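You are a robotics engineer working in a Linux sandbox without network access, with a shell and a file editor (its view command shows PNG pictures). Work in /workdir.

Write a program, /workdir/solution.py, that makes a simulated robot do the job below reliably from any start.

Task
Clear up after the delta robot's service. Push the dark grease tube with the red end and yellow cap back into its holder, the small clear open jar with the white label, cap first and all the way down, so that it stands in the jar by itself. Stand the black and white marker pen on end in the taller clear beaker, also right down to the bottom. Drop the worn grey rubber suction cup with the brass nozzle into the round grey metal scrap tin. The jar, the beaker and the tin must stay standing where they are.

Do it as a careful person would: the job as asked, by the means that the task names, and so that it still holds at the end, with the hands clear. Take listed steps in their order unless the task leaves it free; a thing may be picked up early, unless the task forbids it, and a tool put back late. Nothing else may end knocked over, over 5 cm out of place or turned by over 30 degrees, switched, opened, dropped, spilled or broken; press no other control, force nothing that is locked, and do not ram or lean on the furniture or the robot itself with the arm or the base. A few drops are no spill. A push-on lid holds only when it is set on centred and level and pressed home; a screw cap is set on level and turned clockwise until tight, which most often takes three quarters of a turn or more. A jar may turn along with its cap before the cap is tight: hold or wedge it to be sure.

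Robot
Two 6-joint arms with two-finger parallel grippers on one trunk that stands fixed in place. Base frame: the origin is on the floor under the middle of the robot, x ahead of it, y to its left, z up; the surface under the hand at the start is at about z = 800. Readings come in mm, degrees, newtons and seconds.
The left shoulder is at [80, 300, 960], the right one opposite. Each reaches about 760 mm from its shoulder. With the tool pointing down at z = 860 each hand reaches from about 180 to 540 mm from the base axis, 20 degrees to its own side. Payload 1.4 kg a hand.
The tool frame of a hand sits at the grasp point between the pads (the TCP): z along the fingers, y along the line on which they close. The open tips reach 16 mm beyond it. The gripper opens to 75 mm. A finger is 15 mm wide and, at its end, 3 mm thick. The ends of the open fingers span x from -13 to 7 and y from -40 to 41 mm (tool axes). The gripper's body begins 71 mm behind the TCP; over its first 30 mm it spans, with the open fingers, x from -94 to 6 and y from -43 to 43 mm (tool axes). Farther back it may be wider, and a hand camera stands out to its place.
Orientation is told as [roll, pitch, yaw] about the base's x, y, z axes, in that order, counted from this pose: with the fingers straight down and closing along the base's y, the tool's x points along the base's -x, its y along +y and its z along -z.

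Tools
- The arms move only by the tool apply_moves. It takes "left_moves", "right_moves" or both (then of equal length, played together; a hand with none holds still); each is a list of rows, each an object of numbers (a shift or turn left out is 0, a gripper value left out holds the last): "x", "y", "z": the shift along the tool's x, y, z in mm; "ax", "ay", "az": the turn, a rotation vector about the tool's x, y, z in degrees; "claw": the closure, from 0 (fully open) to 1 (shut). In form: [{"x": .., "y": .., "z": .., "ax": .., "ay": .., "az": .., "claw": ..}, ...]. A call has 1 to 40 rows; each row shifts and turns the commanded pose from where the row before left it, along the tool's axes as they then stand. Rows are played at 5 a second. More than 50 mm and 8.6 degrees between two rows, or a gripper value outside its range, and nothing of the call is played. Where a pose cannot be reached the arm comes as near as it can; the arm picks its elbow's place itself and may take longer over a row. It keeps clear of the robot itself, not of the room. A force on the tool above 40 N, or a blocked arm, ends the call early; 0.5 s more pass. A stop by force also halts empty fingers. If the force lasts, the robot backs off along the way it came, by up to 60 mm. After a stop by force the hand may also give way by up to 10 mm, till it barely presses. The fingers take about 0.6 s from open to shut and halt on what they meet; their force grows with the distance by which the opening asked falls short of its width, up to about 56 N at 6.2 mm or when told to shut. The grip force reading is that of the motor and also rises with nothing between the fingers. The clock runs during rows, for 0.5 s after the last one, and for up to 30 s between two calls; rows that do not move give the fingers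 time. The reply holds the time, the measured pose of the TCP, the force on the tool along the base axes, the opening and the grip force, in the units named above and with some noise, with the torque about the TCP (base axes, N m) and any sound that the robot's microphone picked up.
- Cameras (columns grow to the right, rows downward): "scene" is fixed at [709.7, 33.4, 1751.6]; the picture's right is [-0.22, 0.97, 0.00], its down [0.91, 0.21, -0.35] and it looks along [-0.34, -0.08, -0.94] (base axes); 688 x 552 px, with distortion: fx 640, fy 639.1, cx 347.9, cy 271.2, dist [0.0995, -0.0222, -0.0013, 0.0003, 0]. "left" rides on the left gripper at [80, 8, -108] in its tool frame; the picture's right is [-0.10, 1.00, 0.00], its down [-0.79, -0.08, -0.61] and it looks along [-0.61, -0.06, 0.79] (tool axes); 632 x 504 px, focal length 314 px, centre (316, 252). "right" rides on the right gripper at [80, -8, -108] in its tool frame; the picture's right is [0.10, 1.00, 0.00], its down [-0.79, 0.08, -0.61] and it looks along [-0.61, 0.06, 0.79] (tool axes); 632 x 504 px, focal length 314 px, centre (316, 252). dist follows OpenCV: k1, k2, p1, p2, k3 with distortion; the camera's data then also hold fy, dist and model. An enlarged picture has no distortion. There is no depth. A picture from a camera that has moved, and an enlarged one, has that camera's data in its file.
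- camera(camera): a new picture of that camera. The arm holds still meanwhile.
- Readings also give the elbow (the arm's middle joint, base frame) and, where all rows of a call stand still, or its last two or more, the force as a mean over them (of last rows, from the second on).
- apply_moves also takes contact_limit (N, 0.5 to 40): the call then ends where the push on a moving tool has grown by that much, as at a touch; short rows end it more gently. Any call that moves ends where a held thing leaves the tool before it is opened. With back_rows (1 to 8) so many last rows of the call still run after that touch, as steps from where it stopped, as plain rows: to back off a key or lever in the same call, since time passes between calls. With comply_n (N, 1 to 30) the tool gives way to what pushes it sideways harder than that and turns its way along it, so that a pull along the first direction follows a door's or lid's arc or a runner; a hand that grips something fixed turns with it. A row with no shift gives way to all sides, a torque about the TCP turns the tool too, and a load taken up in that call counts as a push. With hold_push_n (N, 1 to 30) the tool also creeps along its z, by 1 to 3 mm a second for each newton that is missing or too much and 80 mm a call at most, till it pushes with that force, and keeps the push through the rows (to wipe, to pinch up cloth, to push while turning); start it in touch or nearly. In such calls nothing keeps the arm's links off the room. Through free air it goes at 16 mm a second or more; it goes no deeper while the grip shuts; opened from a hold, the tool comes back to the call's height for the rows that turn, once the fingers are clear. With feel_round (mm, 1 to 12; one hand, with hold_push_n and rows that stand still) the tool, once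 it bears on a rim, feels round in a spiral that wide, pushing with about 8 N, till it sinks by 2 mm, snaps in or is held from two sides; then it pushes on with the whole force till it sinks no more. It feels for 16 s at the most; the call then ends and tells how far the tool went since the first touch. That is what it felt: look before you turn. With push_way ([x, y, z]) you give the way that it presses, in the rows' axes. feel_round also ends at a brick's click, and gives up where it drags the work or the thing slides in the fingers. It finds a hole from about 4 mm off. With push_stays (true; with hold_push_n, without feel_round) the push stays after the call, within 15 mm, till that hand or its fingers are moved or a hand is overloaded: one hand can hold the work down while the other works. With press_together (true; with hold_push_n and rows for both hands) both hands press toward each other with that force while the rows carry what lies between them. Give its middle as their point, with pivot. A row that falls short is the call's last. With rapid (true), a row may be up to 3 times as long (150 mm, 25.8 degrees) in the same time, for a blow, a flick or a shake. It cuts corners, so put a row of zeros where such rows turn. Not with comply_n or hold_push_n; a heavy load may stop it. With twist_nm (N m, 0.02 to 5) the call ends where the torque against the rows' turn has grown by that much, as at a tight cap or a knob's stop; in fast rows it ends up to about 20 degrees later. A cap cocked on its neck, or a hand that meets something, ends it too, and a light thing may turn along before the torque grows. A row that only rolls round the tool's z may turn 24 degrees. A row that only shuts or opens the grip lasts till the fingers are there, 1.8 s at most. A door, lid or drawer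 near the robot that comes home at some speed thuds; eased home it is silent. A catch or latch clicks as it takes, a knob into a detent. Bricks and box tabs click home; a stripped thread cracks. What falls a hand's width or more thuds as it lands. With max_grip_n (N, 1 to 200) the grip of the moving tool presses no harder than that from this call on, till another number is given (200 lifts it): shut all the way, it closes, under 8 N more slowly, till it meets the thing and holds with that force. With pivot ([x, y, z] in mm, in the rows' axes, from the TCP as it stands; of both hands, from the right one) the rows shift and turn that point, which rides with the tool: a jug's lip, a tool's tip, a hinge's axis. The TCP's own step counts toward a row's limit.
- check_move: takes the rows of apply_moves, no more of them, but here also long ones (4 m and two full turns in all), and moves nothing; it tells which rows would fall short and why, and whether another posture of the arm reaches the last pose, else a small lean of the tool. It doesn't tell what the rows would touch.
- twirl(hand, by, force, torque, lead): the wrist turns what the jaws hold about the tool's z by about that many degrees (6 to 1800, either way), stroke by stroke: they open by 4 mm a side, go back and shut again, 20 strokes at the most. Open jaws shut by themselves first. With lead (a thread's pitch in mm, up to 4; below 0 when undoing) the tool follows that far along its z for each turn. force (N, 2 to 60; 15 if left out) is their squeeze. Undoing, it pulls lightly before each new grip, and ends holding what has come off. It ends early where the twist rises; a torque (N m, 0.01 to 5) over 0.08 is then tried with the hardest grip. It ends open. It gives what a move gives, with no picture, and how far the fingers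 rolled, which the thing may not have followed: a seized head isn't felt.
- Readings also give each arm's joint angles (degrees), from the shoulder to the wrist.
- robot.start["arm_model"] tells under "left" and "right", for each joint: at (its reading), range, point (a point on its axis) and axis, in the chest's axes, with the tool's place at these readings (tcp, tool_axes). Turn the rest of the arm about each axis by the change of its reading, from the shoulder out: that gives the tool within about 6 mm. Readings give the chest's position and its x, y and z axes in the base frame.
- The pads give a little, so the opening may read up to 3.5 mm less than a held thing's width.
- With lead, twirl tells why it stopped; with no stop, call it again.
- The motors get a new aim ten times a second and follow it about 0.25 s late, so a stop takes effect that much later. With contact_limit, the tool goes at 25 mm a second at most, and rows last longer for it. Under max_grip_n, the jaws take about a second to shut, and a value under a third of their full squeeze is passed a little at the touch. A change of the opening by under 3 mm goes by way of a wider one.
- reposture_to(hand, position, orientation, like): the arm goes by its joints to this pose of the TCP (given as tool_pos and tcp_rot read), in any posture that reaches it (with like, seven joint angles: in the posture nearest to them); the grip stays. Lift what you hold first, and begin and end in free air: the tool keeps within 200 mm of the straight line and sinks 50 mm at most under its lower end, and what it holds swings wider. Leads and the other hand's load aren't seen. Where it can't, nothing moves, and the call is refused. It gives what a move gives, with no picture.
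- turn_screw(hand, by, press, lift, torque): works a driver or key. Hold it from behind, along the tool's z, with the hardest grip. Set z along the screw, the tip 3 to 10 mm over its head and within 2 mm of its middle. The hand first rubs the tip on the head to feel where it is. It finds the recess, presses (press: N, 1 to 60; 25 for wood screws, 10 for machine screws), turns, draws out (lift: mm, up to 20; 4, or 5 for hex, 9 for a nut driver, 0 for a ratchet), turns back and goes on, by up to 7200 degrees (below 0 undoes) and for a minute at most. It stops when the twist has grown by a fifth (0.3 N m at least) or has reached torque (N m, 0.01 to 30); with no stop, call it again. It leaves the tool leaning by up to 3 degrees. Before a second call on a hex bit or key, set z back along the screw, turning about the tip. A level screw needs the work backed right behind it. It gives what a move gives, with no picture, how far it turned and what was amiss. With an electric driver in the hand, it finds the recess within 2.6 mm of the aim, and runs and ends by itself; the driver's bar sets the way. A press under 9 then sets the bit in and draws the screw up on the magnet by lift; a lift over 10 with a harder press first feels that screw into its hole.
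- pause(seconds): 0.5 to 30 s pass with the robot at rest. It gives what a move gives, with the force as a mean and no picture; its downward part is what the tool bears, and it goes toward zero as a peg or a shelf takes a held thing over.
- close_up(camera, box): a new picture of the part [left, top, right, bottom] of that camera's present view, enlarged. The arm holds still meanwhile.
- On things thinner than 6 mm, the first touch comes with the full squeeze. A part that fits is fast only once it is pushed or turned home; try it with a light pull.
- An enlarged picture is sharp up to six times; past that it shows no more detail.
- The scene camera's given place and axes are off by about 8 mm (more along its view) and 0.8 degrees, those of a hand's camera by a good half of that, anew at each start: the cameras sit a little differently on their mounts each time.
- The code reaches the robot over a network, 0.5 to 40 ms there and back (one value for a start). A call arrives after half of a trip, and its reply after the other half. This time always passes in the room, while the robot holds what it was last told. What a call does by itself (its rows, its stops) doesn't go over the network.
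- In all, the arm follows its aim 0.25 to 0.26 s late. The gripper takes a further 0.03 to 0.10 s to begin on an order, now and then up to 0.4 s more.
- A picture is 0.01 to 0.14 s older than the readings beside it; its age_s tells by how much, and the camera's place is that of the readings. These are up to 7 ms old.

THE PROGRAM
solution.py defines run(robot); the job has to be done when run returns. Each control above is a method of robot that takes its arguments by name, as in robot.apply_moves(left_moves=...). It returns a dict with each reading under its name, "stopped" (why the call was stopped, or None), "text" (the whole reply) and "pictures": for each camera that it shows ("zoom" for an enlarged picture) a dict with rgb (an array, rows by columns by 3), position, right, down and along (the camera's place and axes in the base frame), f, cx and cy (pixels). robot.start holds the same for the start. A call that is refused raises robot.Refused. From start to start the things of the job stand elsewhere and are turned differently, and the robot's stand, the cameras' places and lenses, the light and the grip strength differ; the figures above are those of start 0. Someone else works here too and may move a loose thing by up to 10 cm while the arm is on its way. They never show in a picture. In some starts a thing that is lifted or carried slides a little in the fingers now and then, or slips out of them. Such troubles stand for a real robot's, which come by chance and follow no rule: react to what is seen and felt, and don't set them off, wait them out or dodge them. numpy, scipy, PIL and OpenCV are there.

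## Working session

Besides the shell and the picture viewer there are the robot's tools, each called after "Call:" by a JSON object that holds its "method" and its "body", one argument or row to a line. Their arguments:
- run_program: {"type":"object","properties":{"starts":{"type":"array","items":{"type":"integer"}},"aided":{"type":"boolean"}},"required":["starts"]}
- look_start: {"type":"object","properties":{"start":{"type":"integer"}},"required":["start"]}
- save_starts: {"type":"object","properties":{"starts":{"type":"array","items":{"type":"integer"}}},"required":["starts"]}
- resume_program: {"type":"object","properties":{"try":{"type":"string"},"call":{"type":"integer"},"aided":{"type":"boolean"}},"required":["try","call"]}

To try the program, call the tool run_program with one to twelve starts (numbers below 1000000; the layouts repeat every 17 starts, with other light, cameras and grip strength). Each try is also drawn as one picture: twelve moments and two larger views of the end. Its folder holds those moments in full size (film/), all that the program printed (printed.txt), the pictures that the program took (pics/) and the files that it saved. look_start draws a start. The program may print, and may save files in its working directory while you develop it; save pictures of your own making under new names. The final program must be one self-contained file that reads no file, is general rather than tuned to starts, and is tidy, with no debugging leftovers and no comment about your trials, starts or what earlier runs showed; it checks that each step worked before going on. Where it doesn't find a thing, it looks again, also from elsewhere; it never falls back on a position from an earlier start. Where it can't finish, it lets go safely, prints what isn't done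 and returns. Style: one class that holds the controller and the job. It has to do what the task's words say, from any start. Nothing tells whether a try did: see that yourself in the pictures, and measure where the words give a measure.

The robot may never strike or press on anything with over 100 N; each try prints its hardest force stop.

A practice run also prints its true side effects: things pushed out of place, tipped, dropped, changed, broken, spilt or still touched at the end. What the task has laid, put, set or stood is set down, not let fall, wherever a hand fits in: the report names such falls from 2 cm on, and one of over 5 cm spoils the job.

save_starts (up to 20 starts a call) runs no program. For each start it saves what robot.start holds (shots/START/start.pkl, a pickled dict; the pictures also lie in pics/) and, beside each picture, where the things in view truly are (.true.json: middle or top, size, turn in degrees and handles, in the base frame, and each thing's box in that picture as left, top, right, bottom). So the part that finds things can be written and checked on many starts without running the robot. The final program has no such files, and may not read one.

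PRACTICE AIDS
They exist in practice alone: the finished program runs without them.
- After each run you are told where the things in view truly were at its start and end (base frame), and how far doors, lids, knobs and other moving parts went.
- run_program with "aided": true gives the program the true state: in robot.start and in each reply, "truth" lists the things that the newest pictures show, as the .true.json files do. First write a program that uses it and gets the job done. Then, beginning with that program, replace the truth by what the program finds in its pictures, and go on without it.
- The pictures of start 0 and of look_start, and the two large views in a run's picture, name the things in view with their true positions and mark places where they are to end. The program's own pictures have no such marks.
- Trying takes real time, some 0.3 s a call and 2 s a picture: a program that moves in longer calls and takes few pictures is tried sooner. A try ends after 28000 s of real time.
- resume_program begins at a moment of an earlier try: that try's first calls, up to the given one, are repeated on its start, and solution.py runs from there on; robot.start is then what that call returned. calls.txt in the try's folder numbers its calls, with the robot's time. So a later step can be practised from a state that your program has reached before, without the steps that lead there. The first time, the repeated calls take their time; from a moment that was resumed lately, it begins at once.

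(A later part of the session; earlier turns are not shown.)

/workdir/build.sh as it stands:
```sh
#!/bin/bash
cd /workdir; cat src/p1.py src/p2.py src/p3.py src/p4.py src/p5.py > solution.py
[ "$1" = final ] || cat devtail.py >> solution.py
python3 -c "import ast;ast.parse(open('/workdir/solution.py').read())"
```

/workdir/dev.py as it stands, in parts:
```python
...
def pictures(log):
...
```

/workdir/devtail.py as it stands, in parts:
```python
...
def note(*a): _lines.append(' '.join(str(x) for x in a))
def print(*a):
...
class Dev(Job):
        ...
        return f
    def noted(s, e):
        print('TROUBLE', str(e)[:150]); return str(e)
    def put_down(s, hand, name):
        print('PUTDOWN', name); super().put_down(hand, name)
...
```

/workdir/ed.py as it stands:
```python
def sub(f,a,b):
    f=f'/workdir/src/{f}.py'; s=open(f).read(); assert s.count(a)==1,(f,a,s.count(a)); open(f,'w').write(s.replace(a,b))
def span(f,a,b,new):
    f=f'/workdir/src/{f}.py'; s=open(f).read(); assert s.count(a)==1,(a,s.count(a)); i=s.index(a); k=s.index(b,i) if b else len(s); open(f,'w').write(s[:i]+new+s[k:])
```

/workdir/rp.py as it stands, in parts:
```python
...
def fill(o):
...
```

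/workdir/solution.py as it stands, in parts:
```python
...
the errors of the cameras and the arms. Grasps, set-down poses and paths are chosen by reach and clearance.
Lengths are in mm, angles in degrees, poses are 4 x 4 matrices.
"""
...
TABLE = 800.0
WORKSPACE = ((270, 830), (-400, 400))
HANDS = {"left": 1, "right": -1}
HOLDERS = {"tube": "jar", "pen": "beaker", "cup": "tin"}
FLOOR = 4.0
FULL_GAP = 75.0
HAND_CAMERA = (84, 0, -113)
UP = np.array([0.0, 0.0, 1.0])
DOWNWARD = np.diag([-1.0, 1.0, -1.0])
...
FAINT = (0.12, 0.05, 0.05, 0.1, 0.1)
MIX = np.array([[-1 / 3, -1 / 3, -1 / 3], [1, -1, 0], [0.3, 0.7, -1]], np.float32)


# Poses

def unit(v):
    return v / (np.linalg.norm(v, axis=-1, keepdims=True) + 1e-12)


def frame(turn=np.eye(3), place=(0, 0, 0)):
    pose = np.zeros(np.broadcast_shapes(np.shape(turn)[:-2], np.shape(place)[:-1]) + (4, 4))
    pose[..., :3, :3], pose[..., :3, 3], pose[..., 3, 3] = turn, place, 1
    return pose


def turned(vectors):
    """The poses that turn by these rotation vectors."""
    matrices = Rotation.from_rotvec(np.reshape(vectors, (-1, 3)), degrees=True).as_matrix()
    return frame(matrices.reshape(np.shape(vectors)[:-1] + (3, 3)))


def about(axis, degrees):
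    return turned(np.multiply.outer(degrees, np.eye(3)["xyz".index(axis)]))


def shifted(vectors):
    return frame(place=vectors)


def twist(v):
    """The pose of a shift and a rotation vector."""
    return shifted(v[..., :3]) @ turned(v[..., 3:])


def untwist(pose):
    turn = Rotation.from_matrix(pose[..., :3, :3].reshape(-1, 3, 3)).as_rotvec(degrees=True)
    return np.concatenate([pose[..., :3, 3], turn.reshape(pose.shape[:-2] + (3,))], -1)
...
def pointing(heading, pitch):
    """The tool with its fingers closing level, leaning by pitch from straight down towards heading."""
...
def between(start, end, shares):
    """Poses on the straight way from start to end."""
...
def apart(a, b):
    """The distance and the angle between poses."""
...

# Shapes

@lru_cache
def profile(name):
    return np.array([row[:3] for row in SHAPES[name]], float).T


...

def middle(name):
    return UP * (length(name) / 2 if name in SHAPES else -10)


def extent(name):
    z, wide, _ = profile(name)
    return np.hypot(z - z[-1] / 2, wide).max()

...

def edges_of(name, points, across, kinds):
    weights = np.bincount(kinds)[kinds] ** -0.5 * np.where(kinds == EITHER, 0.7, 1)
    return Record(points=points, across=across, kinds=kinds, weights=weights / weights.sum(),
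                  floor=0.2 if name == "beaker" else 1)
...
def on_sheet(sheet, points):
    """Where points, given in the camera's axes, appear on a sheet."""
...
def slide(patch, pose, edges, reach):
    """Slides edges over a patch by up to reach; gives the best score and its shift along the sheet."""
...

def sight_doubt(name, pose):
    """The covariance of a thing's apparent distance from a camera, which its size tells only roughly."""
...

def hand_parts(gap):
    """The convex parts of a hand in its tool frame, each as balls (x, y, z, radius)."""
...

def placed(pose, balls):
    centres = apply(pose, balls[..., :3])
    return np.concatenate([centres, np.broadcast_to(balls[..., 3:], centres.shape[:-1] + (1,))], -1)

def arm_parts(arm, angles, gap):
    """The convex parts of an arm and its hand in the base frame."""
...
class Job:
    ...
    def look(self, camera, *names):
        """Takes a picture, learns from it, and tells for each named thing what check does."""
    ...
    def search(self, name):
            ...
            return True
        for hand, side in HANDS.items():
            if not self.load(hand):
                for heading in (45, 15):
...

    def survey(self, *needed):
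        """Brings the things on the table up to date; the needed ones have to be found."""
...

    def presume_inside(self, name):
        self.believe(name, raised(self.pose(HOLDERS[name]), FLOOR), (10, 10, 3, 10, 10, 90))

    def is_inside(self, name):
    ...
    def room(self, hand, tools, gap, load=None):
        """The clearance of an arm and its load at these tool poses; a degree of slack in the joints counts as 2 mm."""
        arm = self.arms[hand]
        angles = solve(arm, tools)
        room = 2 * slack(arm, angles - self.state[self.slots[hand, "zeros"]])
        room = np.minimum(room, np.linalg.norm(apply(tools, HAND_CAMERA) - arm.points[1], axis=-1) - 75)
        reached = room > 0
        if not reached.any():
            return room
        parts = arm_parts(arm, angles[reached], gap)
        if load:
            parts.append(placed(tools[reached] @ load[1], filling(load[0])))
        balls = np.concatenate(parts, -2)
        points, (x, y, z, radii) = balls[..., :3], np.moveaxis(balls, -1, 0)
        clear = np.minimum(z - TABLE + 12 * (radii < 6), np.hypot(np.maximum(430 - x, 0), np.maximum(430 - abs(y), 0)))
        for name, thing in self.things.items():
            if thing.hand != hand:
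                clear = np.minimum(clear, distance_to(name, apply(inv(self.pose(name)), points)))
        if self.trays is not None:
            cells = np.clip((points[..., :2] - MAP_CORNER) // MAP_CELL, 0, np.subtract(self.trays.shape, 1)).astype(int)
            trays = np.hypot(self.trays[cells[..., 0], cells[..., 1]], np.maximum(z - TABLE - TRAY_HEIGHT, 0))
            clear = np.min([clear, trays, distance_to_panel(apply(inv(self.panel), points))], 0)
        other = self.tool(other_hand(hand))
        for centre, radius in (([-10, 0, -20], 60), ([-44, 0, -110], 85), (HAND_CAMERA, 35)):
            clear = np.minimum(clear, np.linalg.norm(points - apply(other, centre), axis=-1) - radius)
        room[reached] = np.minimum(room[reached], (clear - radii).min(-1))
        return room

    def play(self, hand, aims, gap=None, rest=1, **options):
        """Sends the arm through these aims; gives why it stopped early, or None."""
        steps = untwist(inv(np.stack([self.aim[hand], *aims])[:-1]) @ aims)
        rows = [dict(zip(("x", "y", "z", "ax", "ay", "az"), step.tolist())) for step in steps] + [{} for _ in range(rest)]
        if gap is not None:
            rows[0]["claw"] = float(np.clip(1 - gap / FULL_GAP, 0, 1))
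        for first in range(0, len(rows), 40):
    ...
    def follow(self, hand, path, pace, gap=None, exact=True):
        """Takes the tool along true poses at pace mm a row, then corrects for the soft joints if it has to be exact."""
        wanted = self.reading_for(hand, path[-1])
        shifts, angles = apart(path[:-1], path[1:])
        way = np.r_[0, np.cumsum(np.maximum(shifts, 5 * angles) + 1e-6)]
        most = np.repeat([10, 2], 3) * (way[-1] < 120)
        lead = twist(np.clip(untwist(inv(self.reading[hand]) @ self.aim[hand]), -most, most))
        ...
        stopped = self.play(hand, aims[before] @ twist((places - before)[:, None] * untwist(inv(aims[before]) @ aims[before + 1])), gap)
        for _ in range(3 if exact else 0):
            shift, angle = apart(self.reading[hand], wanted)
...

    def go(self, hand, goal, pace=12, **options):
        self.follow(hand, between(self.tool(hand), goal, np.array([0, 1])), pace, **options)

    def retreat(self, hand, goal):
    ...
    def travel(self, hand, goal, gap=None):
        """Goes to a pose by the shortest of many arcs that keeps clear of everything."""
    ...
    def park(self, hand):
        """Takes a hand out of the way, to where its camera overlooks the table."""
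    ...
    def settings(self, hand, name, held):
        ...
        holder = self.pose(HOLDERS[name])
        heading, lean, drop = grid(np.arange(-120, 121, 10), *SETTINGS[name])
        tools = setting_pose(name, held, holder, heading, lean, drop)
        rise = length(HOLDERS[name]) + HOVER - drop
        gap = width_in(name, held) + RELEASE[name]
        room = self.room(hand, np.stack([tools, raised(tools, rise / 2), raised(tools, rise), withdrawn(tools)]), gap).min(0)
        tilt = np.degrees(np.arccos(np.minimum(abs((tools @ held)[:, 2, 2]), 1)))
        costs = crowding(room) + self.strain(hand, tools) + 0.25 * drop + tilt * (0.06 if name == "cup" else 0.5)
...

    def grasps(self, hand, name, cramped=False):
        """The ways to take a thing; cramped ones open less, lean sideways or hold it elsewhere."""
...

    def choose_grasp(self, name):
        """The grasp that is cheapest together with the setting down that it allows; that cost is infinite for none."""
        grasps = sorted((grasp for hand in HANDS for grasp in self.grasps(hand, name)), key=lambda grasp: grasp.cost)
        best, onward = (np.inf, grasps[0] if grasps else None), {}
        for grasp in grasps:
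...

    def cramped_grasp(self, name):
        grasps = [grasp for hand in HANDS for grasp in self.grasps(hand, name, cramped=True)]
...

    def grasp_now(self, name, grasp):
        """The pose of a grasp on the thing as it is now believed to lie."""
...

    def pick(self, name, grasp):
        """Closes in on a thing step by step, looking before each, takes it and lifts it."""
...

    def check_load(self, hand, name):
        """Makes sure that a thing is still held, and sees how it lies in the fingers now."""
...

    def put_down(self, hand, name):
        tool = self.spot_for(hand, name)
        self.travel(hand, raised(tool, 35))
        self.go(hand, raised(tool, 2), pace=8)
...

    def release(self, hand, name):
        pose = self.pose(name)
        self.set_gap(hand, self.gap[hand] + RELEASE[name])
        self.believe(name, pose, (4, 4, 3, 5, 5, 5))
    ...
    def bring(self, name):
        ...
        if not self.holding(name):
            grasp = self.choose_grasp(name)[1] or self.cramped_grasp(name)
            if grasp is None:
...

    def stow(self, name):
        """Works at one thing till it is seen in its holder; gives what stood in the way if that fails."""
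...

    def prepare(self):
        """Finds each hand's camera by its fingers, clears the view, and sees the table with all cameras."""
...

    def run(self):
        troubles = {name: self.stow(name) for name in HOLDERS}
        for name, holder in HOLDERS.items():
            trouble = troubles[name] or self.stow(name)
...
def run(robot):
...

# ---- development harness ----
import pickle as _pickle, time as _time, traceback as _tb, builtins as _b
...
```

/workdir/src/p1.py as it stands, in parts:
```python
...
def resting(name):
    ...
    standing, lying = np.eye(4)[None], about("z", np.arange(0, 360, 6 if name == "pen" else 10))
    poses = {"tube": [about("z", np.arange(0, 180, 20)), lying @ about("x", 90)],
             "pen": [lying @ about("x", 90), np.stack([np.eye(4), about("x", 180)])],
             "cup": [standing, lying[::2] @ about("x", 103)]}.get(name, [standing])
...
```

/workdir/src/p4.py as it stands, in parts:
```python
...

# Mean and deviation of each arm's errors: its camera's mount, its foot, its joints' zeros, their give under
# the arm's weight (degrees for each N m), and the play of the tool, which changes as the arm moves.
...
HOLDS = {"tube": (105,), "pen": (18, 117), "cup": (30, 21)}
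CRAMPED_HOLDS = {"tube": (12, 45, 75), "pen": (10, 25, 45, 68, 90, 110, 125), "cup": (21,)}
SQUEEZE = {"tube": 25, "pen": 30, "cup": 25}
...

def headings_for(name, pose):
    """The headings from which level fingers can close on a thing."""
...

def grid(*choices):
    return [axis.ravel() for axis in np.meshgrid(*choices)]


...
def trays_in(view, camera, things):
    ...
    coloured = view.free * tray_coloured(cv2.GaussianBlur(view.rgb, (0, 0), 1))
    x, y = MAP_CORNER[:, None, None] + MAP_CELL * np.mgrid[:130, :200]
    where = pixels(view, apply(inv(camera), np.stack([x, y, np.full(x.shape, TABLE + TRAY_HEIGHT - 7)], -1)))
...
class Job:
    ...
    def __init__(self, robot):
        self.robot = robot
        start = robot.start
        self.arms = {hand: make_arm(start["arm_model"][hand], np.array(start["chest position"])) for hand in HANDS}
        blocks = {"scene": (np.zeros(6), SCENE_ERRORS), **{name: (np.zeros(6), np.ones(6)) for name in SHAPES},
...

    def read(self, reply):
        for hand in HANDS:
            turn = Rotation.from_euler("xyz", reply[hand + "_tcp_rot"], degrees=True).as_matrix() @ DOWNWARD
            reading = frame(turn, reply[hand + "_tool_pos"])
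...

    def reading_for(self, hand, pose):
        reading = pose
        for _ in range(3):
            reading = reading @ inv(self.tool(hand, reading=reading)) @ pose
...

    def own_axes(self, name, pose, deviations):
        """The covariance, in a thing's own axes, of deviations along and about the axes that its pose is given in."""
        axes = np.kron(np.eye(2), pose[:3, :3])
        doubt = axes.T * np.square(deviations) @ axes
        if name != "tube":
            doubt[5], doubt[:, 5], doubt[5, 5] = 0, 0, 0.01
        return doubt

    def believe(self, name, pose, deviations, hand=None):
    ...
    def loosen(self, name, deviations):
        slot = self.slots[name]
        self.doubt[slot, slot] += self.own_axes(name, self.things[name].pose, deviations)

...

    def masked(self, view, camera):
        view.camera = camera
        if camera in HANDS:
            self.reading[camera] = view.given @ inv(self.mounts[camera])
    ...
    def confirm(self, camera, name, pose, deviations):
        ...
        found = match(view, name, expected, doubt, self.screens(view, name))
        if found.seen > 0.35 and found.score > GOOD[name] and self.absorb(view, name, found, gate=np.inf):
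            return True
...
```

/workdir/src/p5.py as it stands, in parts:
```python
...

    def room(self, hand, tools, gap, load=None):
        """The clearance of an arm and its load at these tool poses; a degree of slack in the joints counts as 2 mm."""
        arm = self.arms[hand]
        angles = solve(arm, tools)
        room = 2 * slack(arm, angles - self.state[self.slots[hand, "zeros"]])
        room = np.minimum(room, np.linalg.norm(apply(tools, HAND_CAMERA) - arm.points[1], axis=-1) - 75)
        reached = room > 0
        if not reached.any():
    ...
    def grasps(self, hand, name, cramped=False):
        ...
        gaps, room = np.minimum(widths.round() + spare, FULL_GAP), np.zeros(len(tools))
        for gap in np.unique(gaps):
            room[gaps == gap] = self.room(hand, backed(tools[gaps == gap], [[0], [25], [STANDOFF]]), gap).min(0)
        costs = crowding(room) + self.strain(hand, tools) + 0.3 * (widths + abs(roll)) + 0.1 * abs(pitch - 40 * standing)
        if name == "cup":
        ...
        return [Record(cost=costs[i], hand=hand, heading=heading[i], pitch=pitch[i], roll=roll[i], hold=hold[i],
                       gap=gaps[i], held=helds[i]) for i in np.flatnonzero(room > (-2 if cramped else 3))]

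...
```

```bash
cd /workdir && python3 - <<'E'
from ed import *
sub('p4','"cup": (21,)}','"cup": (21, 30)}')
sub('p1','lying @ about("x", 90)],\n             "pen"','lying @ about("x", 96)],\n             "pen"')
sub('p4','if found.seen > 0.35 and found.score > GOOD[name] and self.absorb(view, name, found, gate=np.inf)','if found.seen > 0.6 and found.score > GOOD[name] and self.absorb(view, name, found, gate=np.inf)')
sub('p5','''        for gap in np.unique(gaps):
            room[gaps == gap] = self.room(hand, backed(tools[gaps == gap], [[0], [25], [STANDOFF]]), gap).min(0)
''','''        ways = backed(tools, [[0], [25], [STANDOFF]])
        for gap in np.unique(gaps):
            room[gaps == gap] = self.room(hand, ways[:, gaps == gap], gap).min(0)
        possible = (room > (-4 if cramped else 3)) & (self.slack(hand, solve(self.arms[hand], ways)).min(0) > 3)
''')
sub('p5','np.flatnonzero(room > (-2 if cramped else 3))]','np.flatnonzero(possible)]')
sub('p5','''    def room(self, hand, tools, gap, load=None):''','''    def slack(self, hand, angles):
        return slack(self.arms[hand], angles - self.state[self.slots[hand, "zeros"]])

    def room(self, hand, tools, gap, load=None):''')
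sub('p5','''        room = 2 * slack(arm, angles - self.state[self.slots[hand, "zeros"]])
        room = np.minimum(room, np.linalg''','''        room = np.minimum(2 * self.slack(hand, angles), np.linalg''')
E
grep -n "np.minimum(2 \* self.slack" src/p5.py; cat t23.py; cat t33.py
```

```text
71:        room = np.minimum(2 * self.slack(hand, angles), np.linalg.norm(apply(tools, HAND_CAMERA) - arm.points[1], axis=-1) - 75)
from tp import *
rng=np.random.default_rng(0)
for name,cen in (('tube',(440,150)),('pen',(420,-80)),('cup',(600,-120))):
  bad=0;n=0
  for s in (1,2,5,7,12):
    j,v=world(s)
    for m in HOLDERS:
        if m==name: break
        j.presume_inside(m)
    for k in range(12):
        while True:
            P=resting(name)[0 if name=='pen' else 1]; P=P[rng.integers(len(P))]
            P=shifted([*(np.array(cen)+rng.uniform(-90,90,2)),0])@P
            b=placed(P,filling(name)); pts=b[:,:3]
            c=min([(distance_to(o,apply(inv(j.pose(o)),pts))-b[:,3]).min() for o in j.things if o!=name]+[(distance_to_panel(apply(inv(j.panel),pts))-b[:,3]).min()])
            cells=np.clip((pts[:,:2]-MAP_CORNER)//MAP_CELL,0,np.subtract(j.trays.shape,1)).astype(int)
            c=min(c,(j.trays[cells[:,0],cells[:,1]]-b[:,3]).min())
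            if c>0 and all(np.linalg.norm(apply(P,middle(name))[:2]-j.pose(h)[:2,3])>45 for h in HOLDERS.values()): break
        j.believe(name,P,np.ones(6)); n+=1
        c_,g=j.choose_grasp(name)
        if c_==np.inf: bad+=1; print(name,s,apply(P,middle(name)).round(),'axis',round(bearing(P[:3,2])),'clear',round(c),[len(j.grasps(h,name)) for h in HANDS])
  print(name,bad,'of',n)
from lib import *
import rp,re
# dark spot in tin: empty vs filled ; colour of the tin
for run in ['011_start4','011_start6','011_start8','011_start9','011_start10','011_start11','011_start13','011_start14','010_start12','009_start8']:
    L=rp.load(run); t=open(f'runs/{run}/notes.txt').read()
    ns=[int(m) for m in re.findall(r"#(\d+) close_up[^\n]*\n(?:     cands[^\n]*\n)?(?:     confirm tin|#\d+ camera \{'camera': 'scene'\}\n     cands cup)",t)]
    out=[]
    for n in ns:
        view=make_view(rp.fill(L[n][2])['pictures']['zoom'])
        T=centres(L[n][2]['truth'])
        if 'tin' not in T: continue
        pose=inv(view.given)@shifted(T['tin']*[1,1,0]+[0,0,800])
        f=match(view,'tin',pose,np.diag([15,15,15,1,1,.1])**2)
        inside='cup' in T and np.linalg.norm((T['cup']-T['tin'])[:2])<30
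        out.append((n,inside,round(float(f.score),2),round(float(dark_spot(view,f.pose)),1),bool(is_tray(view,'tin',f.pose))))
    print(run,out)
```

```bash
cd /workdir && python3 - <<'E'
from ed import *
sub('p5','''    def slack(self, hand, angles):
        return slack(''','''    def joint_room(self, hand, angles):
        """How far an arm is from the limits of its joints; a degree counts as 2 mm."""
        return 2 * slack(''')
sub('p5','np.minimum(2 * self.slack(hand, angles),','np.minimum(self.joint_room(hand, angles),')
sub('p5','(self.slack(hand, solve(self.arms[hand], ways)).min(0) > 3)','(self.joint_room(hand, solve(self.arms[hand], ways)).min(0) > 6)')
sub('p5','at these tool poses; a degree of slack in the joints counts as 2 mm."""','at these tool poses, from all things and from its own limits."""')
sub('p5','reached = room > 0','reached = room > -5')
E
./build.sh; cat > t40.py <<'E'
from tp import *
rng=np.random.default_rng(int(sys.argv[1]))
for name in sys.argv[2:]:
  stat={'direct':0,'regrasp':0,'cramped':0,'none':0}
  for s in (0,1,2,5,7,10,12,13,14):
    j,v=world(s)
    for m in HOLDERS:
        if m==name: break
        j.presume_inside(m)
    a=apply(j.pose(name),middle(name))[:2]; b_=j.pose(HOLDERS[name])[:2,3]
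    for k in range(8):
        while True:
            g=rng.integers(2) if name!='pen' else 0
            P=resting(name)[g]; P=P[rng.integers(len(P))]
            P=shifted([*(a+(b_-a)*rng.uniform(0,1)+rng.normal(0,35,2)),0])@P
            b=placed(P,filling(name)); pts=b[:,:3]
            c=min([(distance_to(o,apply(inv(j.pose(o)),pts))-b[:,3]).min() for o in j.things if o!=name]+[(distance_to_panel(apply(inv(j.panel),pts))-b[:,3]).min()])
            cells=np.clip((pts[:,:2]-MAP_CORNER)//MAP_CELL,0,np.subtract(j.trays.shape,1)).astype(int)
            c=min(c,(j.trays[cells[:,0],cells[:,1]]-b[:,3]).min())
            if c>(6 if name=='cup' else 0) and all(np.linalg.norm(apply(P,middle(name))[:2]-j.pose(h)[:2,3])>45 for h in HOLDERS.values()): break
        j.believe(name,P,np.ones(6))
        c_,gr=j.choose_grasp(name)
        kind='direct' if c_<np.inf else 'regrasp' if gr else 'cramped' if j.cramped_grasp(name) else 'none'
        stat[kind]+=1
        if kind=='none': print(name,s,'group',g,apply(P,middle(name)).round(),'axis',round(bearing(P[:3,2])),'clear',round(c),flush=True)
  print(name,stat,flush=True)
E
(timeout 560 python3 t40.py 0 tube pen > tmp/a.txt 2>&1 & timeout 560 python3 t40.py 1 cup > tmp/b.txt 2>&1; wait; cat tmp/a.txt tmp/b.txt)
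```

```text
tube {'direct': 63, 'regrasp': 6, 'cramped': 3, 'none': 0}
pen {'direct': 66, 'regrasp': 5, 'cramped': 1, 'none': 0}
cup {'direct': 61, 'regrasp': 0, 'cramped': 11, 'none': 0}
```

```bash
cd /workdir && python3 - <<'E'
from ed import *
sub('p1','WORKSPACE = ((270, 830), (-400, 400))','WORKSPACE = ((245, 830), (-400, 400))')
span('p5','''    def stow(self, name):''','''    def prepare(self):''','''    def give_up(self, name):
        """Sets a thing down if it is still held and clears the hands; a lost thing is steered clear of in its holder."""
        with suppress(*self.troubles):
            if self.holding(name):
                self.put_down(self.holding(name), name)
            self.recover()
        if name not in self.things and HOLDERS[name] in self.things:
            self.presume_inside(name)
            self.put_away.add(name)

    def stow(self, name):
        """Works at one thing till it is seen in its holder; gives what stood in the way if that fails."""
        trouble = "it is not seen there"
        for attempts_left in range(ATTEMPTS, -1, -1):
            try:
                if self.trays is None:
                    self.prepare()
                if self.is_done(name):
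                    return None
                if attempts_left:
                    self.bring(name)
            except self.troubles as error:
                trouble = str(error)
        self.give_up(name)
        return trouble

''')
sub('p4','''        self.robot = robot
''','''        self.robot = robot
        self.troubles = RuntimeError, np.linalg.LinAlgError, robot.Refused
''')
sub('p4','''    def own_axes(self, name, pose, deviations):
        """The covariance, in a thing's own axes, of deviations along and about the axes that its pose is given in."""
        axes = np.kron(np.eye(2), pose[:3, :3])
        doubt = axes.T * np.square(deviations) @ axes
        if name != "tube":
            doubt[5], doubt[:, 5], doubt[5, 5] = 0, 0, 0.01
        return doubt
''','''    def free_hands(self):
        return [hand for hand in HANDS if not self.load(hand)]
''')
s=open('src/p4.py').read().replace('self.own_axes(','own_axes('); open('src/p4.py','w').write(s)
sub('p2','''def sight_doubt(name, pose):''','''def own_axes(name, pose, deviations):
    """The covariance, in a thing's own axes, of deviations along and about the axes that its pose is given in."""
    axes = np.kron(np.eye(2), pose[:3, :3])
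    doubt = axes.T * np.square(deviations) @ axes
    if name != "tube":
        doubt[5], doubt[:, 5], doubt[5, 5] = 0, 0, 0.01
    return doubt


def sight_doubt(name, pose):''')
span('p5','''        for hand, side in HANDS.items():
            if not self.load(hand):''','''    def survey(self''','''        for hand in self.free_hands():
            side = HANDS[hand]
            for y, heading in ((75, 45), (225, 15)):
                self.travel(hand, shifted([400, side * y, 1070]) @ pointing(-side * heading, 30), FULL_GAP)
                view = self.picture(hand)
                self.learn(view)
                if self.find(view, name):
                    break
            self.park(hand)
            if name in self.things or self.find(self.picture("scene"), name):
                return True
        return False

''')
sub('p5','''        grasps = sorted((grasp for hand in HANDS for grasp in self.grasps(hand, name)), key=lambda grasp: grasp.cost)
''','''        grasps = self.all_grasps(name)
''')
span('p5','''    def cramped_grasp(self, name):''','''    def grasp_now(self''','')
sub('p5','''    def choose_grasp(self, name):''','''    def all_grasps(self, name, cramped=False):
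        """The grasps of the free hands, cheapest first."""
        grasps = [grasp for hand in self.free_hands() for grasp in self.grasps(hand, name, cramped)]
        return sorted(grasps, key=lambda grasp: grasp.cost)

    def choose_grasp(self, name):''')
sub('p5','def grasps(self, hand, name, cramped=False):','def grasps(self, hand, name, cramped):')
sub('p5','self.choose_grasp(name)[1] or self.cramped_grasp(name)','self.choose_grasp(name)[1] or next(iter(self.all_grasps(name, cramped=True)), None)')
# dev harness
s=open('devtail.py').read()
s=s.replace('''    def noted(s, e):
        print('TROUBLE', str(e)[:150]); return str(e)
''','''    def bring(s, name):
        try: super().bring(name)
        except s.troubles as e: print('TROUBLE', str(e)[:110]); raise
    def is_done(s, name):
        try: return super().is_done(name)
        except s.troubles as e: print('TROUBLE2', str(e)[:110]); raise
    def check_load(s, hand, name):
        v = super().check_load(hand, name); h = s.load(hand)[1]; note('     HELD', name, apply(h, UP * inv(h)[2, 3]), round(inv(h)[2, 3])); return v
''')
open('devtail.py','w').write(s)
E
./build.sh final; awk 'length>120{print FILENAME": "FNR": "length}' src/p?.py | wc -l; grep -n '.\{121,\}' src/p?.py; python3 -m pyflakes solution.py 2>&1 | head
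```

```text
16
src/p1.py:3:Things are found by matching the edges of their shapes in the pictures. One Kalman filter holds their poses together with
src/p2.py:142:    spots, ahead, aside = on_sheet(patch.sheet, np.stack([points, points + np.cross(unit(points), across), points + across]))
src/p2.py:157:    return strength, np.clip(strength / (total + 1e-6), 0, 1) ** 4 * total ** 2 / (total ** 2 + (floor * FAINT[kind]) ** 2)
src/p3.py:17:    at, limits, points, axes = (np.delete(np.array(model[key], float), 2, 0) for key in ("at", "range", "point", "axis"))
src/p3.py:55:    centres = np.r_[arm.points[:1], (arm.points[1:3] + arm.points[2:4]) / 2, arm.points[4:], [apply(arm.tool, [-40, 0, -85])]]
src/p3.py:58:    return np.array([np.cross(centres[j:] - points[j], weights[j:]).sum(0) @ links[j, :3, :3] @ arm.axes[j] for j in range(6)])
src/p3.py:65:        rods = [np.linspace((tip, 3, 13, 3), (root, 12, -60, 12), 8) for tip, root in ((4, -5), (0, -28), (-2, -50), (-3, -72))]
src/p4.py:19:SETTINGS = {"tube": ((0,), (0,)), "pen": ((-15, -7, 0, 7, 15), (0,)), "cup": (range(-110, 31, 10), (12, 22, 34, 46, 60))}
src/p4.py:38:    tool = shifted(apply(pose, np.multiply.outer(hold, UP))) @ about("z", heading) @ about("x", roll) @ pointing(0, pitch)
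src/p5.py:72:        room = np.minimum(self.joint_room(hand, angles), np.linalg.norm(apply(tools, HAND_CAMERA) - arm.points[1], axis=-1) - 75)
src/p5.py:98:        rows = [dict(zip(("x", "y", "z", "ax", "ay", "az"), step.tolist())) for step in steps] + [{} for _ in range(rest)]
src/p5.py:123:        stopped = self.play(hand, aims[before] @ twist((places - before)[:, None] * untwist(inv(aims[before]) @ aims[before + 1])), gap)
src/p5.py:189:        room = self.room(hand, np.stack([tools, raised(tools, rise / 2), raised(tools, rise), withdrawn(tools)]), gap).min(0)
src/p5.py:218:        costs = crowding(room) + self.strain(hand, tools) + 0.3 * (widths + abs(roll)) + 0.1 * abs(pitch - 40 * standing)
src/p5.py:275:        self.go(hand, lifts[np.minimum(self.room(hand, lifts, self.gap[hand], self.load(hand)), 10).argmax()], exact=False)
src/p5.py:416:        """Sets a thing down if it is still held and clears the hands; a lost thing is steered clear of in its holder."""
python3.13: No module named pyflakes
```

```bash
cd /workdir && cp solution.py tmp/before.py && python3 - <<'E'
from ed import *
span('p1','Things are found by matching','Lengths are in mm','''Things are found by matching the edges of their shapes in the pictures. One Kalman filter holds their poses
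together with the errors of the cameras and the arms. Grasps, set-down poses and paths are chosen by reach and
clearance. Each thing is checked in the fingers on its way and in its holder afterwards, and is tried anew if need be.
''')
sub('p1','''FLOOR = 4.0
FULL_GAP = 75.0
HAND_CAMERA = (84, 0, -113)
''','''FLOOR = 4.0  # The thickness of a holder's floor.
FULL_GAP = 75.0
HAND_CAMERA = (84, 0, -113)  # The middle of its housing, in the tool frame.
''')
sub('p1','''def profile(name):
''','''def profile(name):
    """The heights, half widths and half thicknesses of a shape."""
''')
sub('p1','''def middle(name):
''','''def middle(name):
    """The point that a thing is turned about; for the fingers it lies between the pads."""
''')
sub('p1','''def extent(name):
''','''def extent(name):
    """The radius of the ball round a thing's middle that holds it."""
''')
sub('p2','''def edges_of(name, points, across, kinds):
''','''def edges_of(name, points, across, kinds):
    """Edge points with their normals and kinds, weighted so that a rare kind counts for more."""
''')
sub('p2','''    spots, ahead, aside = on_sheet(patch.sheet, np.stack([points, points + np.cross(unit(points), across), points + across]))
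''','''    along = np.cross(unit(points), across)
    spots, ahead, aside = on_sheet(patch.sheet, np.stack([points, points + along, points + across]))
''')
sub('p2','''    return strength, np.clip(strength / (total + 1e-6), 0, 1) ** 4 * total ** 2 / (total ** 2 + (floor * FAINT[kind]) ** 2)
''','''    aligned = np.clip(strength / (total + 1e-6), 0, 1) ** 4
    return strength, aligned * total ** 2 / (total ** 2 + (floor * FAINT[kind]) ** 2)
''')
sub('p3','''    at, limits, points, axes = (np.delete(np.array(model[key], float), 2, 0) for key in ("at", "range", "point", "axis"))
''','''    at, limits, points, axes = (np.delete(np.array(model[key], float), 2, 0)
                                for key in ("at", "range", "point", "axis"))
''')
span('p3','''    centres = np.r_[arm.points[:1]''','''def hand_parts''','''    hand = apply(arm.tool, [-40, 0, -85])
    centres = np.r_[arm.points[:1], (arm.points[1:3] + arm.points[2:4]) / 2, arm.points[4:], [hand]]
    centres, points = (apply(links, p[:, None])[:, 0] / 1000 for p in (centres, arm.points))
    weights = np.outer(LINK_MASSES, -9.81 * UP)
    return np.array([np.cross(centres[j:] - points[j], weights[j:]).sum(0) @ links[j, :3, :3] @ arm.axes[j]
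                     for j in range(6)])


''')
sub('p3','''        rods = [np.linspace((tip, 3, 13, 3), (root, 12, -60, 12), 8) for tip, root in ((4, -5), (0, -28), (-2, -50), (-3, -72))]
''','''        rods = [np.linspace((tip, 3, 13, 3), (root, 12, -60, 12), 8)
                for tip, root in ((4, -5), (0, -28), (-2, -50), (-3, -72))]
''')
sub('p3','''def placed(pose, balls):
''','''def placed(pose, balls):
    """Balls (x, y, z, radius) moved by a pose."""
''')
# all constants together at the top
s=open('src/p4.py').read()
i=s.index('# Mean and deviation of each'); k=s.index('def headings_for')
open('src/p4.py','w').write(s[:i]+s[k:])
sub('p1','''MIX = np.array([[-1 / 3, -1 / 3, -1 / 3], [1, -1, 0], [0.3, 0.7, -1]], np.float32)
''','''MIX = np.array([[-1 / 3, -1 / 3, -1 / 3], [1, -1, 0], [0.3, 0.7, -1]], np.float32)
# The least score of a match that is believed.
GOOD = {"tube": 0.42, "pen": 0.55, "cup": 0.45, "jar": 0.4, "beaker": 0.6, "tin": 0.38}

# The control panel's top, with how far its case and its keys reach beyond that top's edges.
PANEL = Record(width=239, height=62, rim=7, corners=((9, 10, 2), (-17, -16, 14)))
# The map on which the trays are marked.
MAP_CORNER, MAP_SHAPE, MAP_CELL, TRAY_HEIGHT = np.array([320, -200]), (130, 200), 4, 32
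# The arms keep out of the table's far corners, beyond this x and y, which the cameras do not watch.
FAR_CORNER = 430

LINK_MASSES = (0, 1.4, 1.0, 0.45, 0.4, 0.7)
# Mean and deviation of each arm's errors: its camera's mount, its foot, its joints' zeros, their give under
# the arm's weight (degrees for each N m), and the play of the tool, which changes as the arm moves.
ARM_ERRORS = {
    "mount": (np.zeros(6), [2.7, 2.7, 6, 0.35, 0.35, 0.35]),
    "foot": ([0, 0, 0, 0, -0.5, 0], [6, 6, 6, 0.7, 0.7, 0.6]),
    "zeros": (np.zeros(6), [0.3, 0.8, 1.7, 1.7, 1.7, 1.7]),
    "give": ([0, 0.04, 0.06, 0.2, 0.65, 0], [0.01, 0.1, 0.12, 0.3, 0.45, 0.4]),
    "play": (np.zeros(6), [2, 2, 2, 0.25, 0.25, 0.25]),
}
# Deviations of the scene camera's pose, and of a held thing's pose after a grasp and after a slide.
SCENE_ERRORS, HELD_DOUBT, SLID_DOUBT = (9, 9, 18, 0.9, 0.9, 0.9), (2, 1, 2, 2, 3, 2), (7, 1.5, 7, 2, 6, 2)

# Where along its axis a thing may be held, and with what force.
HOLDS = {"tube": (105,), "pen": (18, 117), "cup": (30, 21)}
CRAMPED_HOLDS = {"tube": (12, 45, 75), "pen": (10, 25, 45, 68, 90, 110, 125), "cup": (21, 30)}
SQUEEZE = {"tube": 25, "pen": 30, "cup": 25}
# How a thing may lean and how far over its holder's floor it may be let go, and how much the fingers then open.
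LEANS = {"tube": (0,), "pen": (-15, -7, 0, 7, 15), "cup": range(-110, 31, 10)}
DROPS = {"tube": (0,), "pen": (0,), "cup": (12, 22, 34, 46, 60)}
RELEASE = {"tube": 30, "pen": 24, "cup": 14}
# Where an approach begins: short of a grasp, and over a holder's rim. How far a thing is pushed home.
STANDOFF, HOVER, PRESS = 70, 40, 6
ATTEMPTS = 8
''')
sub('p4','np.mgrid[:130, :200]','np.indices(MAP_SHAPE)')
sub('p4','''    tool = shifted(apply(pose, np.multiply.outer(hold, UP))) @ about("z", heading) @ about("x", roll) @ pointing(0, pitch)
''','''    spot = apply(pose, np.multiply.outer(hold, UP))
    tool = shifted(spot) @ about("z", heading) @ about("x", roll) @ pointing(0, pitch)
''')
sub('p4','''def grid(*choices):
''','''def grid(*choices):
    """All combinations of the choices, as one array for each."""
''')
sub('p4','''    def read(self, reply):
''','''    def read(self, reply):
        """Takes in a reply's readings; what is known of a tool's play fades as it moves."""
''')
sub('p4','''    def reading_for(self, hand, pose):
''','''    def reading_for(self, hand, pose):
        """What the tool reads when it truly is at this pose."""
''')
sub('p4','''    def masked(self, view, camera):
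''','''    def masked(self, view, camera):
        """The view with what the arms and hands hide marked as not free."""
''')
span('p5','''        arm = self.arms[hand]
        angles = solve(arm, tools)
        room = np.minimum(self.joint_room''','''    def play(self''','''        arm = self.arms[hand]
        angles = solve(arm, tools)
        off_shoulder = np.linalg.norm(apply(tools, HAND_CAMERA) - arm.points[1], axis=-1) - 75
        room = np.minimum(self.joint_room(hand, angles), off_shoulder)
        reached = room > -5
        if reached.any():
            parts = arm_parts(arm, angles[reached], gap)
            if load:
                parts.append(placed(tools[reached] @ load[1], filling(load[0])))
            room[reached] = np.minimum(room[reached], self.clearance(hand, np.concatenate(parts, -2)))
        return room

    def clearance(self, hand, balls):
        """How far the balls of an arm are from the table, all that is on it and the other hand.

        The fingertips, which are the smallest balls, may come down to the table.
        """
        points, (x, y, z, radii) = balls[..., :3], np.moveaxis(balls, -1, 0)
        distances = [z - TABLE + 12 * (radii < 6), np.hypot(*np.maximum([FAR_CORNER - x, FAR_CORNER - abs(y)], 0))]
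        for name, thing in self.things.items():
            if thing.hand != hand:
                distances.append(distance_to(name, apply(inv(self.pose(name)), points)))
        if self.trays is not None:
            cells = np.clip((points[..., :2] - MAP_CORNER) // MAP_CELL, 0, np.subtract(MAP_SHAPE, 1)).astype(int)
            distances.append(np.hypot(self.trays[cells[..., 0], cells[..., 1]], np.maximum(z - TABLE - TRAY_HEIGHT, 0)))
            distances.append(distance_to_panel(apply(inv(self.panel), points)))
        other = self.tool(other_hand(hand))
        for centre, radius in (([-10, 0, -20], 60), ([-44, 0, -110], 85), (HAND_CAMERA, 35)):
            distances.append(np.linalg.norm(points - apply(other, centre), axis=-1) - radius)
        return (np.min(distances, 0) - radii).min(-1)

''')
sub('p5','''        rows = [dict(zip(("x", "y", "z", "ax", "ay", "az"), step.tolist())) for step in steps] + [{} for _ in range(rest)]
''','''        rows = [dict(zip(("x", "y", "z", "ax", "ay", "az"), step.tolist())) for step in steps]
        rows += [{} for _ in range(rest)]
''')
span('p5','''        shifts, angles = apart(path[:-1], path[1:])''','''        for _ in range(3 if exact else 0):''','''        way = way_along(path)
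        most = np.repeat([10, 2], 3) * (way[-1] < 120)
        lead = twist(np.clip(untwist(inv(self.reading[hand]) @ self.aim[hand]), -most, most))
        aims = path @ between(inv(path[0]) @ self.aim[hand], inv(path[-1]) @ wanted @ lead, way / way[-1])
        stopped = self.play(hand, paced(aims, way, pace), gap)
''')
sub('p5','''        """Takes the tool along true poses at pace mm a row, then corrects for the soft joints if it has to be exact."""
''','''        """Takes the tool along true poses at pace mm a row, then corrects for the soft joints if it has to be exact.

        On a short way the aim keeps the lead that it has over the reading.
        """
''')
sub('p1','''# Shapes
''','''def way_along(path):
    """The way covered up to each pose of a path; a degree counts as 5 mm."""
    shifts, angles = apart(path[:-1], path[1:])
    return np.r_[0, np.cumsum(np.maximum(shifts, 5 * angles) + 1e-6)]


def paced(path, way, pace):
    """Poses along a path that are about pace apart, and closer together at both ends."""
    ramp = np.minimum(np.arange(1, way[-1] // pace + 3), 2.5)
    marks = np.cumsum(np.minimum(ramp, ramp[::-1]))
    places = np.interp(marks / marks[-1] * way[-1], way, np.arange(len(way)))
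    before = np.minimum(places.astype(int), len(way) - 2)
    return path[before] @ twist((places - before)[:, None] * untwist(inv(path[before]) @ path[before + 1]))


# Shapes
''')
sub('p5','''    def go(self, hand, goal, pace=12, **options):
''','''    def go(self, hand, goal, pace=12, **options):
        """Goes straight to a pose."""
''')
sub('p5','*SETTINGS[name])','LEANS[name], DROPS[name])')
sub('p5','''        gap = width_in(name, held) + RELEASE[name]
        room = self.room(hand, np.stack([tools, raised(tools, rise / 2), raised(tools, rise), withdrawn(tools)]), gap).min(0)
''','''        ways = np.stack([tools, raised(tools, rise / 2), raised(tools, rise), withdrawn(tools)])
        room = self.room(hand, ways, width_in(name, held) + RELEASE[name]).min(0)
''')
sub('p5','''        costs = crowding(room) + self.strain(hand, tools) + 0.3 * (widths + abs(roll)) + 0.1 * abs(pitch - 40 * standing)
''','''        costs = crowding(room) + self.strain(hand, tools)
        costs += 0.3 * (widths + abs(roll)) + 0.1 * abs(pitch - 40 * standing)
''')
span('p5','''    def pick(self, name, grasp):''','''    def check_load(self''','''    def approach(self, name, grasp):
        """Closes in on a thing step by step, looking before each, till the open fingers are round it."""
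        hand = grasp.hand
        planned = self.grasp_now(name, grasp)
        self.tried[hand].append(planned)
        self.travel(hand, backed(planned, STANDOFF), grasp.gap)
        for distance in (STANDOFF, 30, 0, 0):
            status, = self.look(hand, name)
            if distance == STANDOFF and status != "there":
                status, = self.look("scene", name)
            goal = self.grasp_now(name, grasp)
            shift, angle = apart(planned, goal)
            if status == "gone" or shift > (12 if distance == 0 else 40) or angle > 15:
                raise RuntimeError(f"the {name} is no longer where it was")
            planned = goal
            if apart(self.tool(hand), backed(goal, distance))[0] > (8 if distance else 2.5):
                self.go(hand, backed(goal, distance), exact=distance < STANDOFF)

    def pick(self, name, grasp):
        """Takes a thing, makes sure that the fingers have it, and lifts it."""
        self.approach(name, grasp)
        hand, width = grasp.hand, width_in(name, grasp.held)
        self.set_gap(hand, min(width + 14, grasp.gap), SQUEEZE[name])
        self.set_gap(hand, 0, SQUEEZE[name])
        if not (self.gripping[hand] and width * 0.45 - 2 < self.gap[hand] < width + 16):
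            self.set_gap(hand, grasp.gap)
            raise RuntimeError(f"the fingers did not close on the {name}")
        tool, self.taken_from[name], self.last_gap[hand] = self.tool(hand), self.pose(name), self.gap[hand]
        self.believe(name, centred(name, inv(tool) @ self.pose(name)), HELD_DOUBT, hand)
        lifts = np.stack([raised(tool, 35), raised(backed(tool, 25), 15)])
        room = self.room(hand, lifts, self.gap[hand], self.load(hand))
        self.go(hand, lifts[np.minimum(room, 10).argmax()], exact=False)

''')
sub('p5','"""Sets a thing down if it is still held and clears the hands; a lost thing is steered clear of in its holder."""','"""Sets a thing down if it is still held, and clears the hands. A lost thing may be in its holder after all."""')
sub('p5','''    def put_down(self, hand, name):
''','''    def put_down(self, hand, name):
        """Sets a held thing back on the table."""
''')
sub('p5','''    def release(self, hand, name):
''','''    def release(self, hand, name):
        """Lets go of a thing and backs away from it."""
''')
sub('p5','''    def presume_inside(self, name):
''','''    def presume_inside(self, name):
        """Believes a thing to stand in its holder, so that the arms keep clear of it there."""
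''')
sub('p5','''    def run(self):
''','''    def run(self):
        """Stows the things in order, then makes sure that each is still in its holder."""
''')
E
./build.sh final; grep -n '.\{121,\}' solution.py; cat > cmp.py <<'E'
import sys,numpy as np,rp
def calls(f,run):
    L=rp.load(run); ns={}; exec(open(f).read().split('# ---- development harness')[0],ns); out=[]
    class R:
        class Refused(Exception): pass
        start=rp.fill(L[0][2])
        def __getattr__(s,name):
            def call(**k):
                out.append((name,k)); i=len(out)
                if i>=len(L) or L[i][0]!=name: raise rp.Halt
                return rp.fill(L[i][2])
            return call
    try: ns['run'](R())
    except rp.Halt: pass
    return out
def flat(k): 
    if isinstance(k,dict): return [x for v in k.values() for x in flat(v)]
    if isinstance(k,(list,tuple)): return [x for v in k for x in flat(v)]
    return [] if isinstance(k,str) else [float(k)]
a,b=calls(sys.argv[1],sys.argv[3]),calls(sys.argv[2],sys.argv[3])
print(len(a),len(b),max(np.abs(np.subtract(flat(x),flat(y))).max() if flat(x) else 0 for x,y in zip(a,b)))
E
python3 cmp.py tmp/before.py solution.py 013_start26 & python3 cmp.py tmp/before.py solution.py 013_start17; wait
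```

```text
141 141 0.0
138 138 0.0
```

```bash
cd /workdir && ./build.sh && cp -r src src_v2
```

```text
(no output)
```

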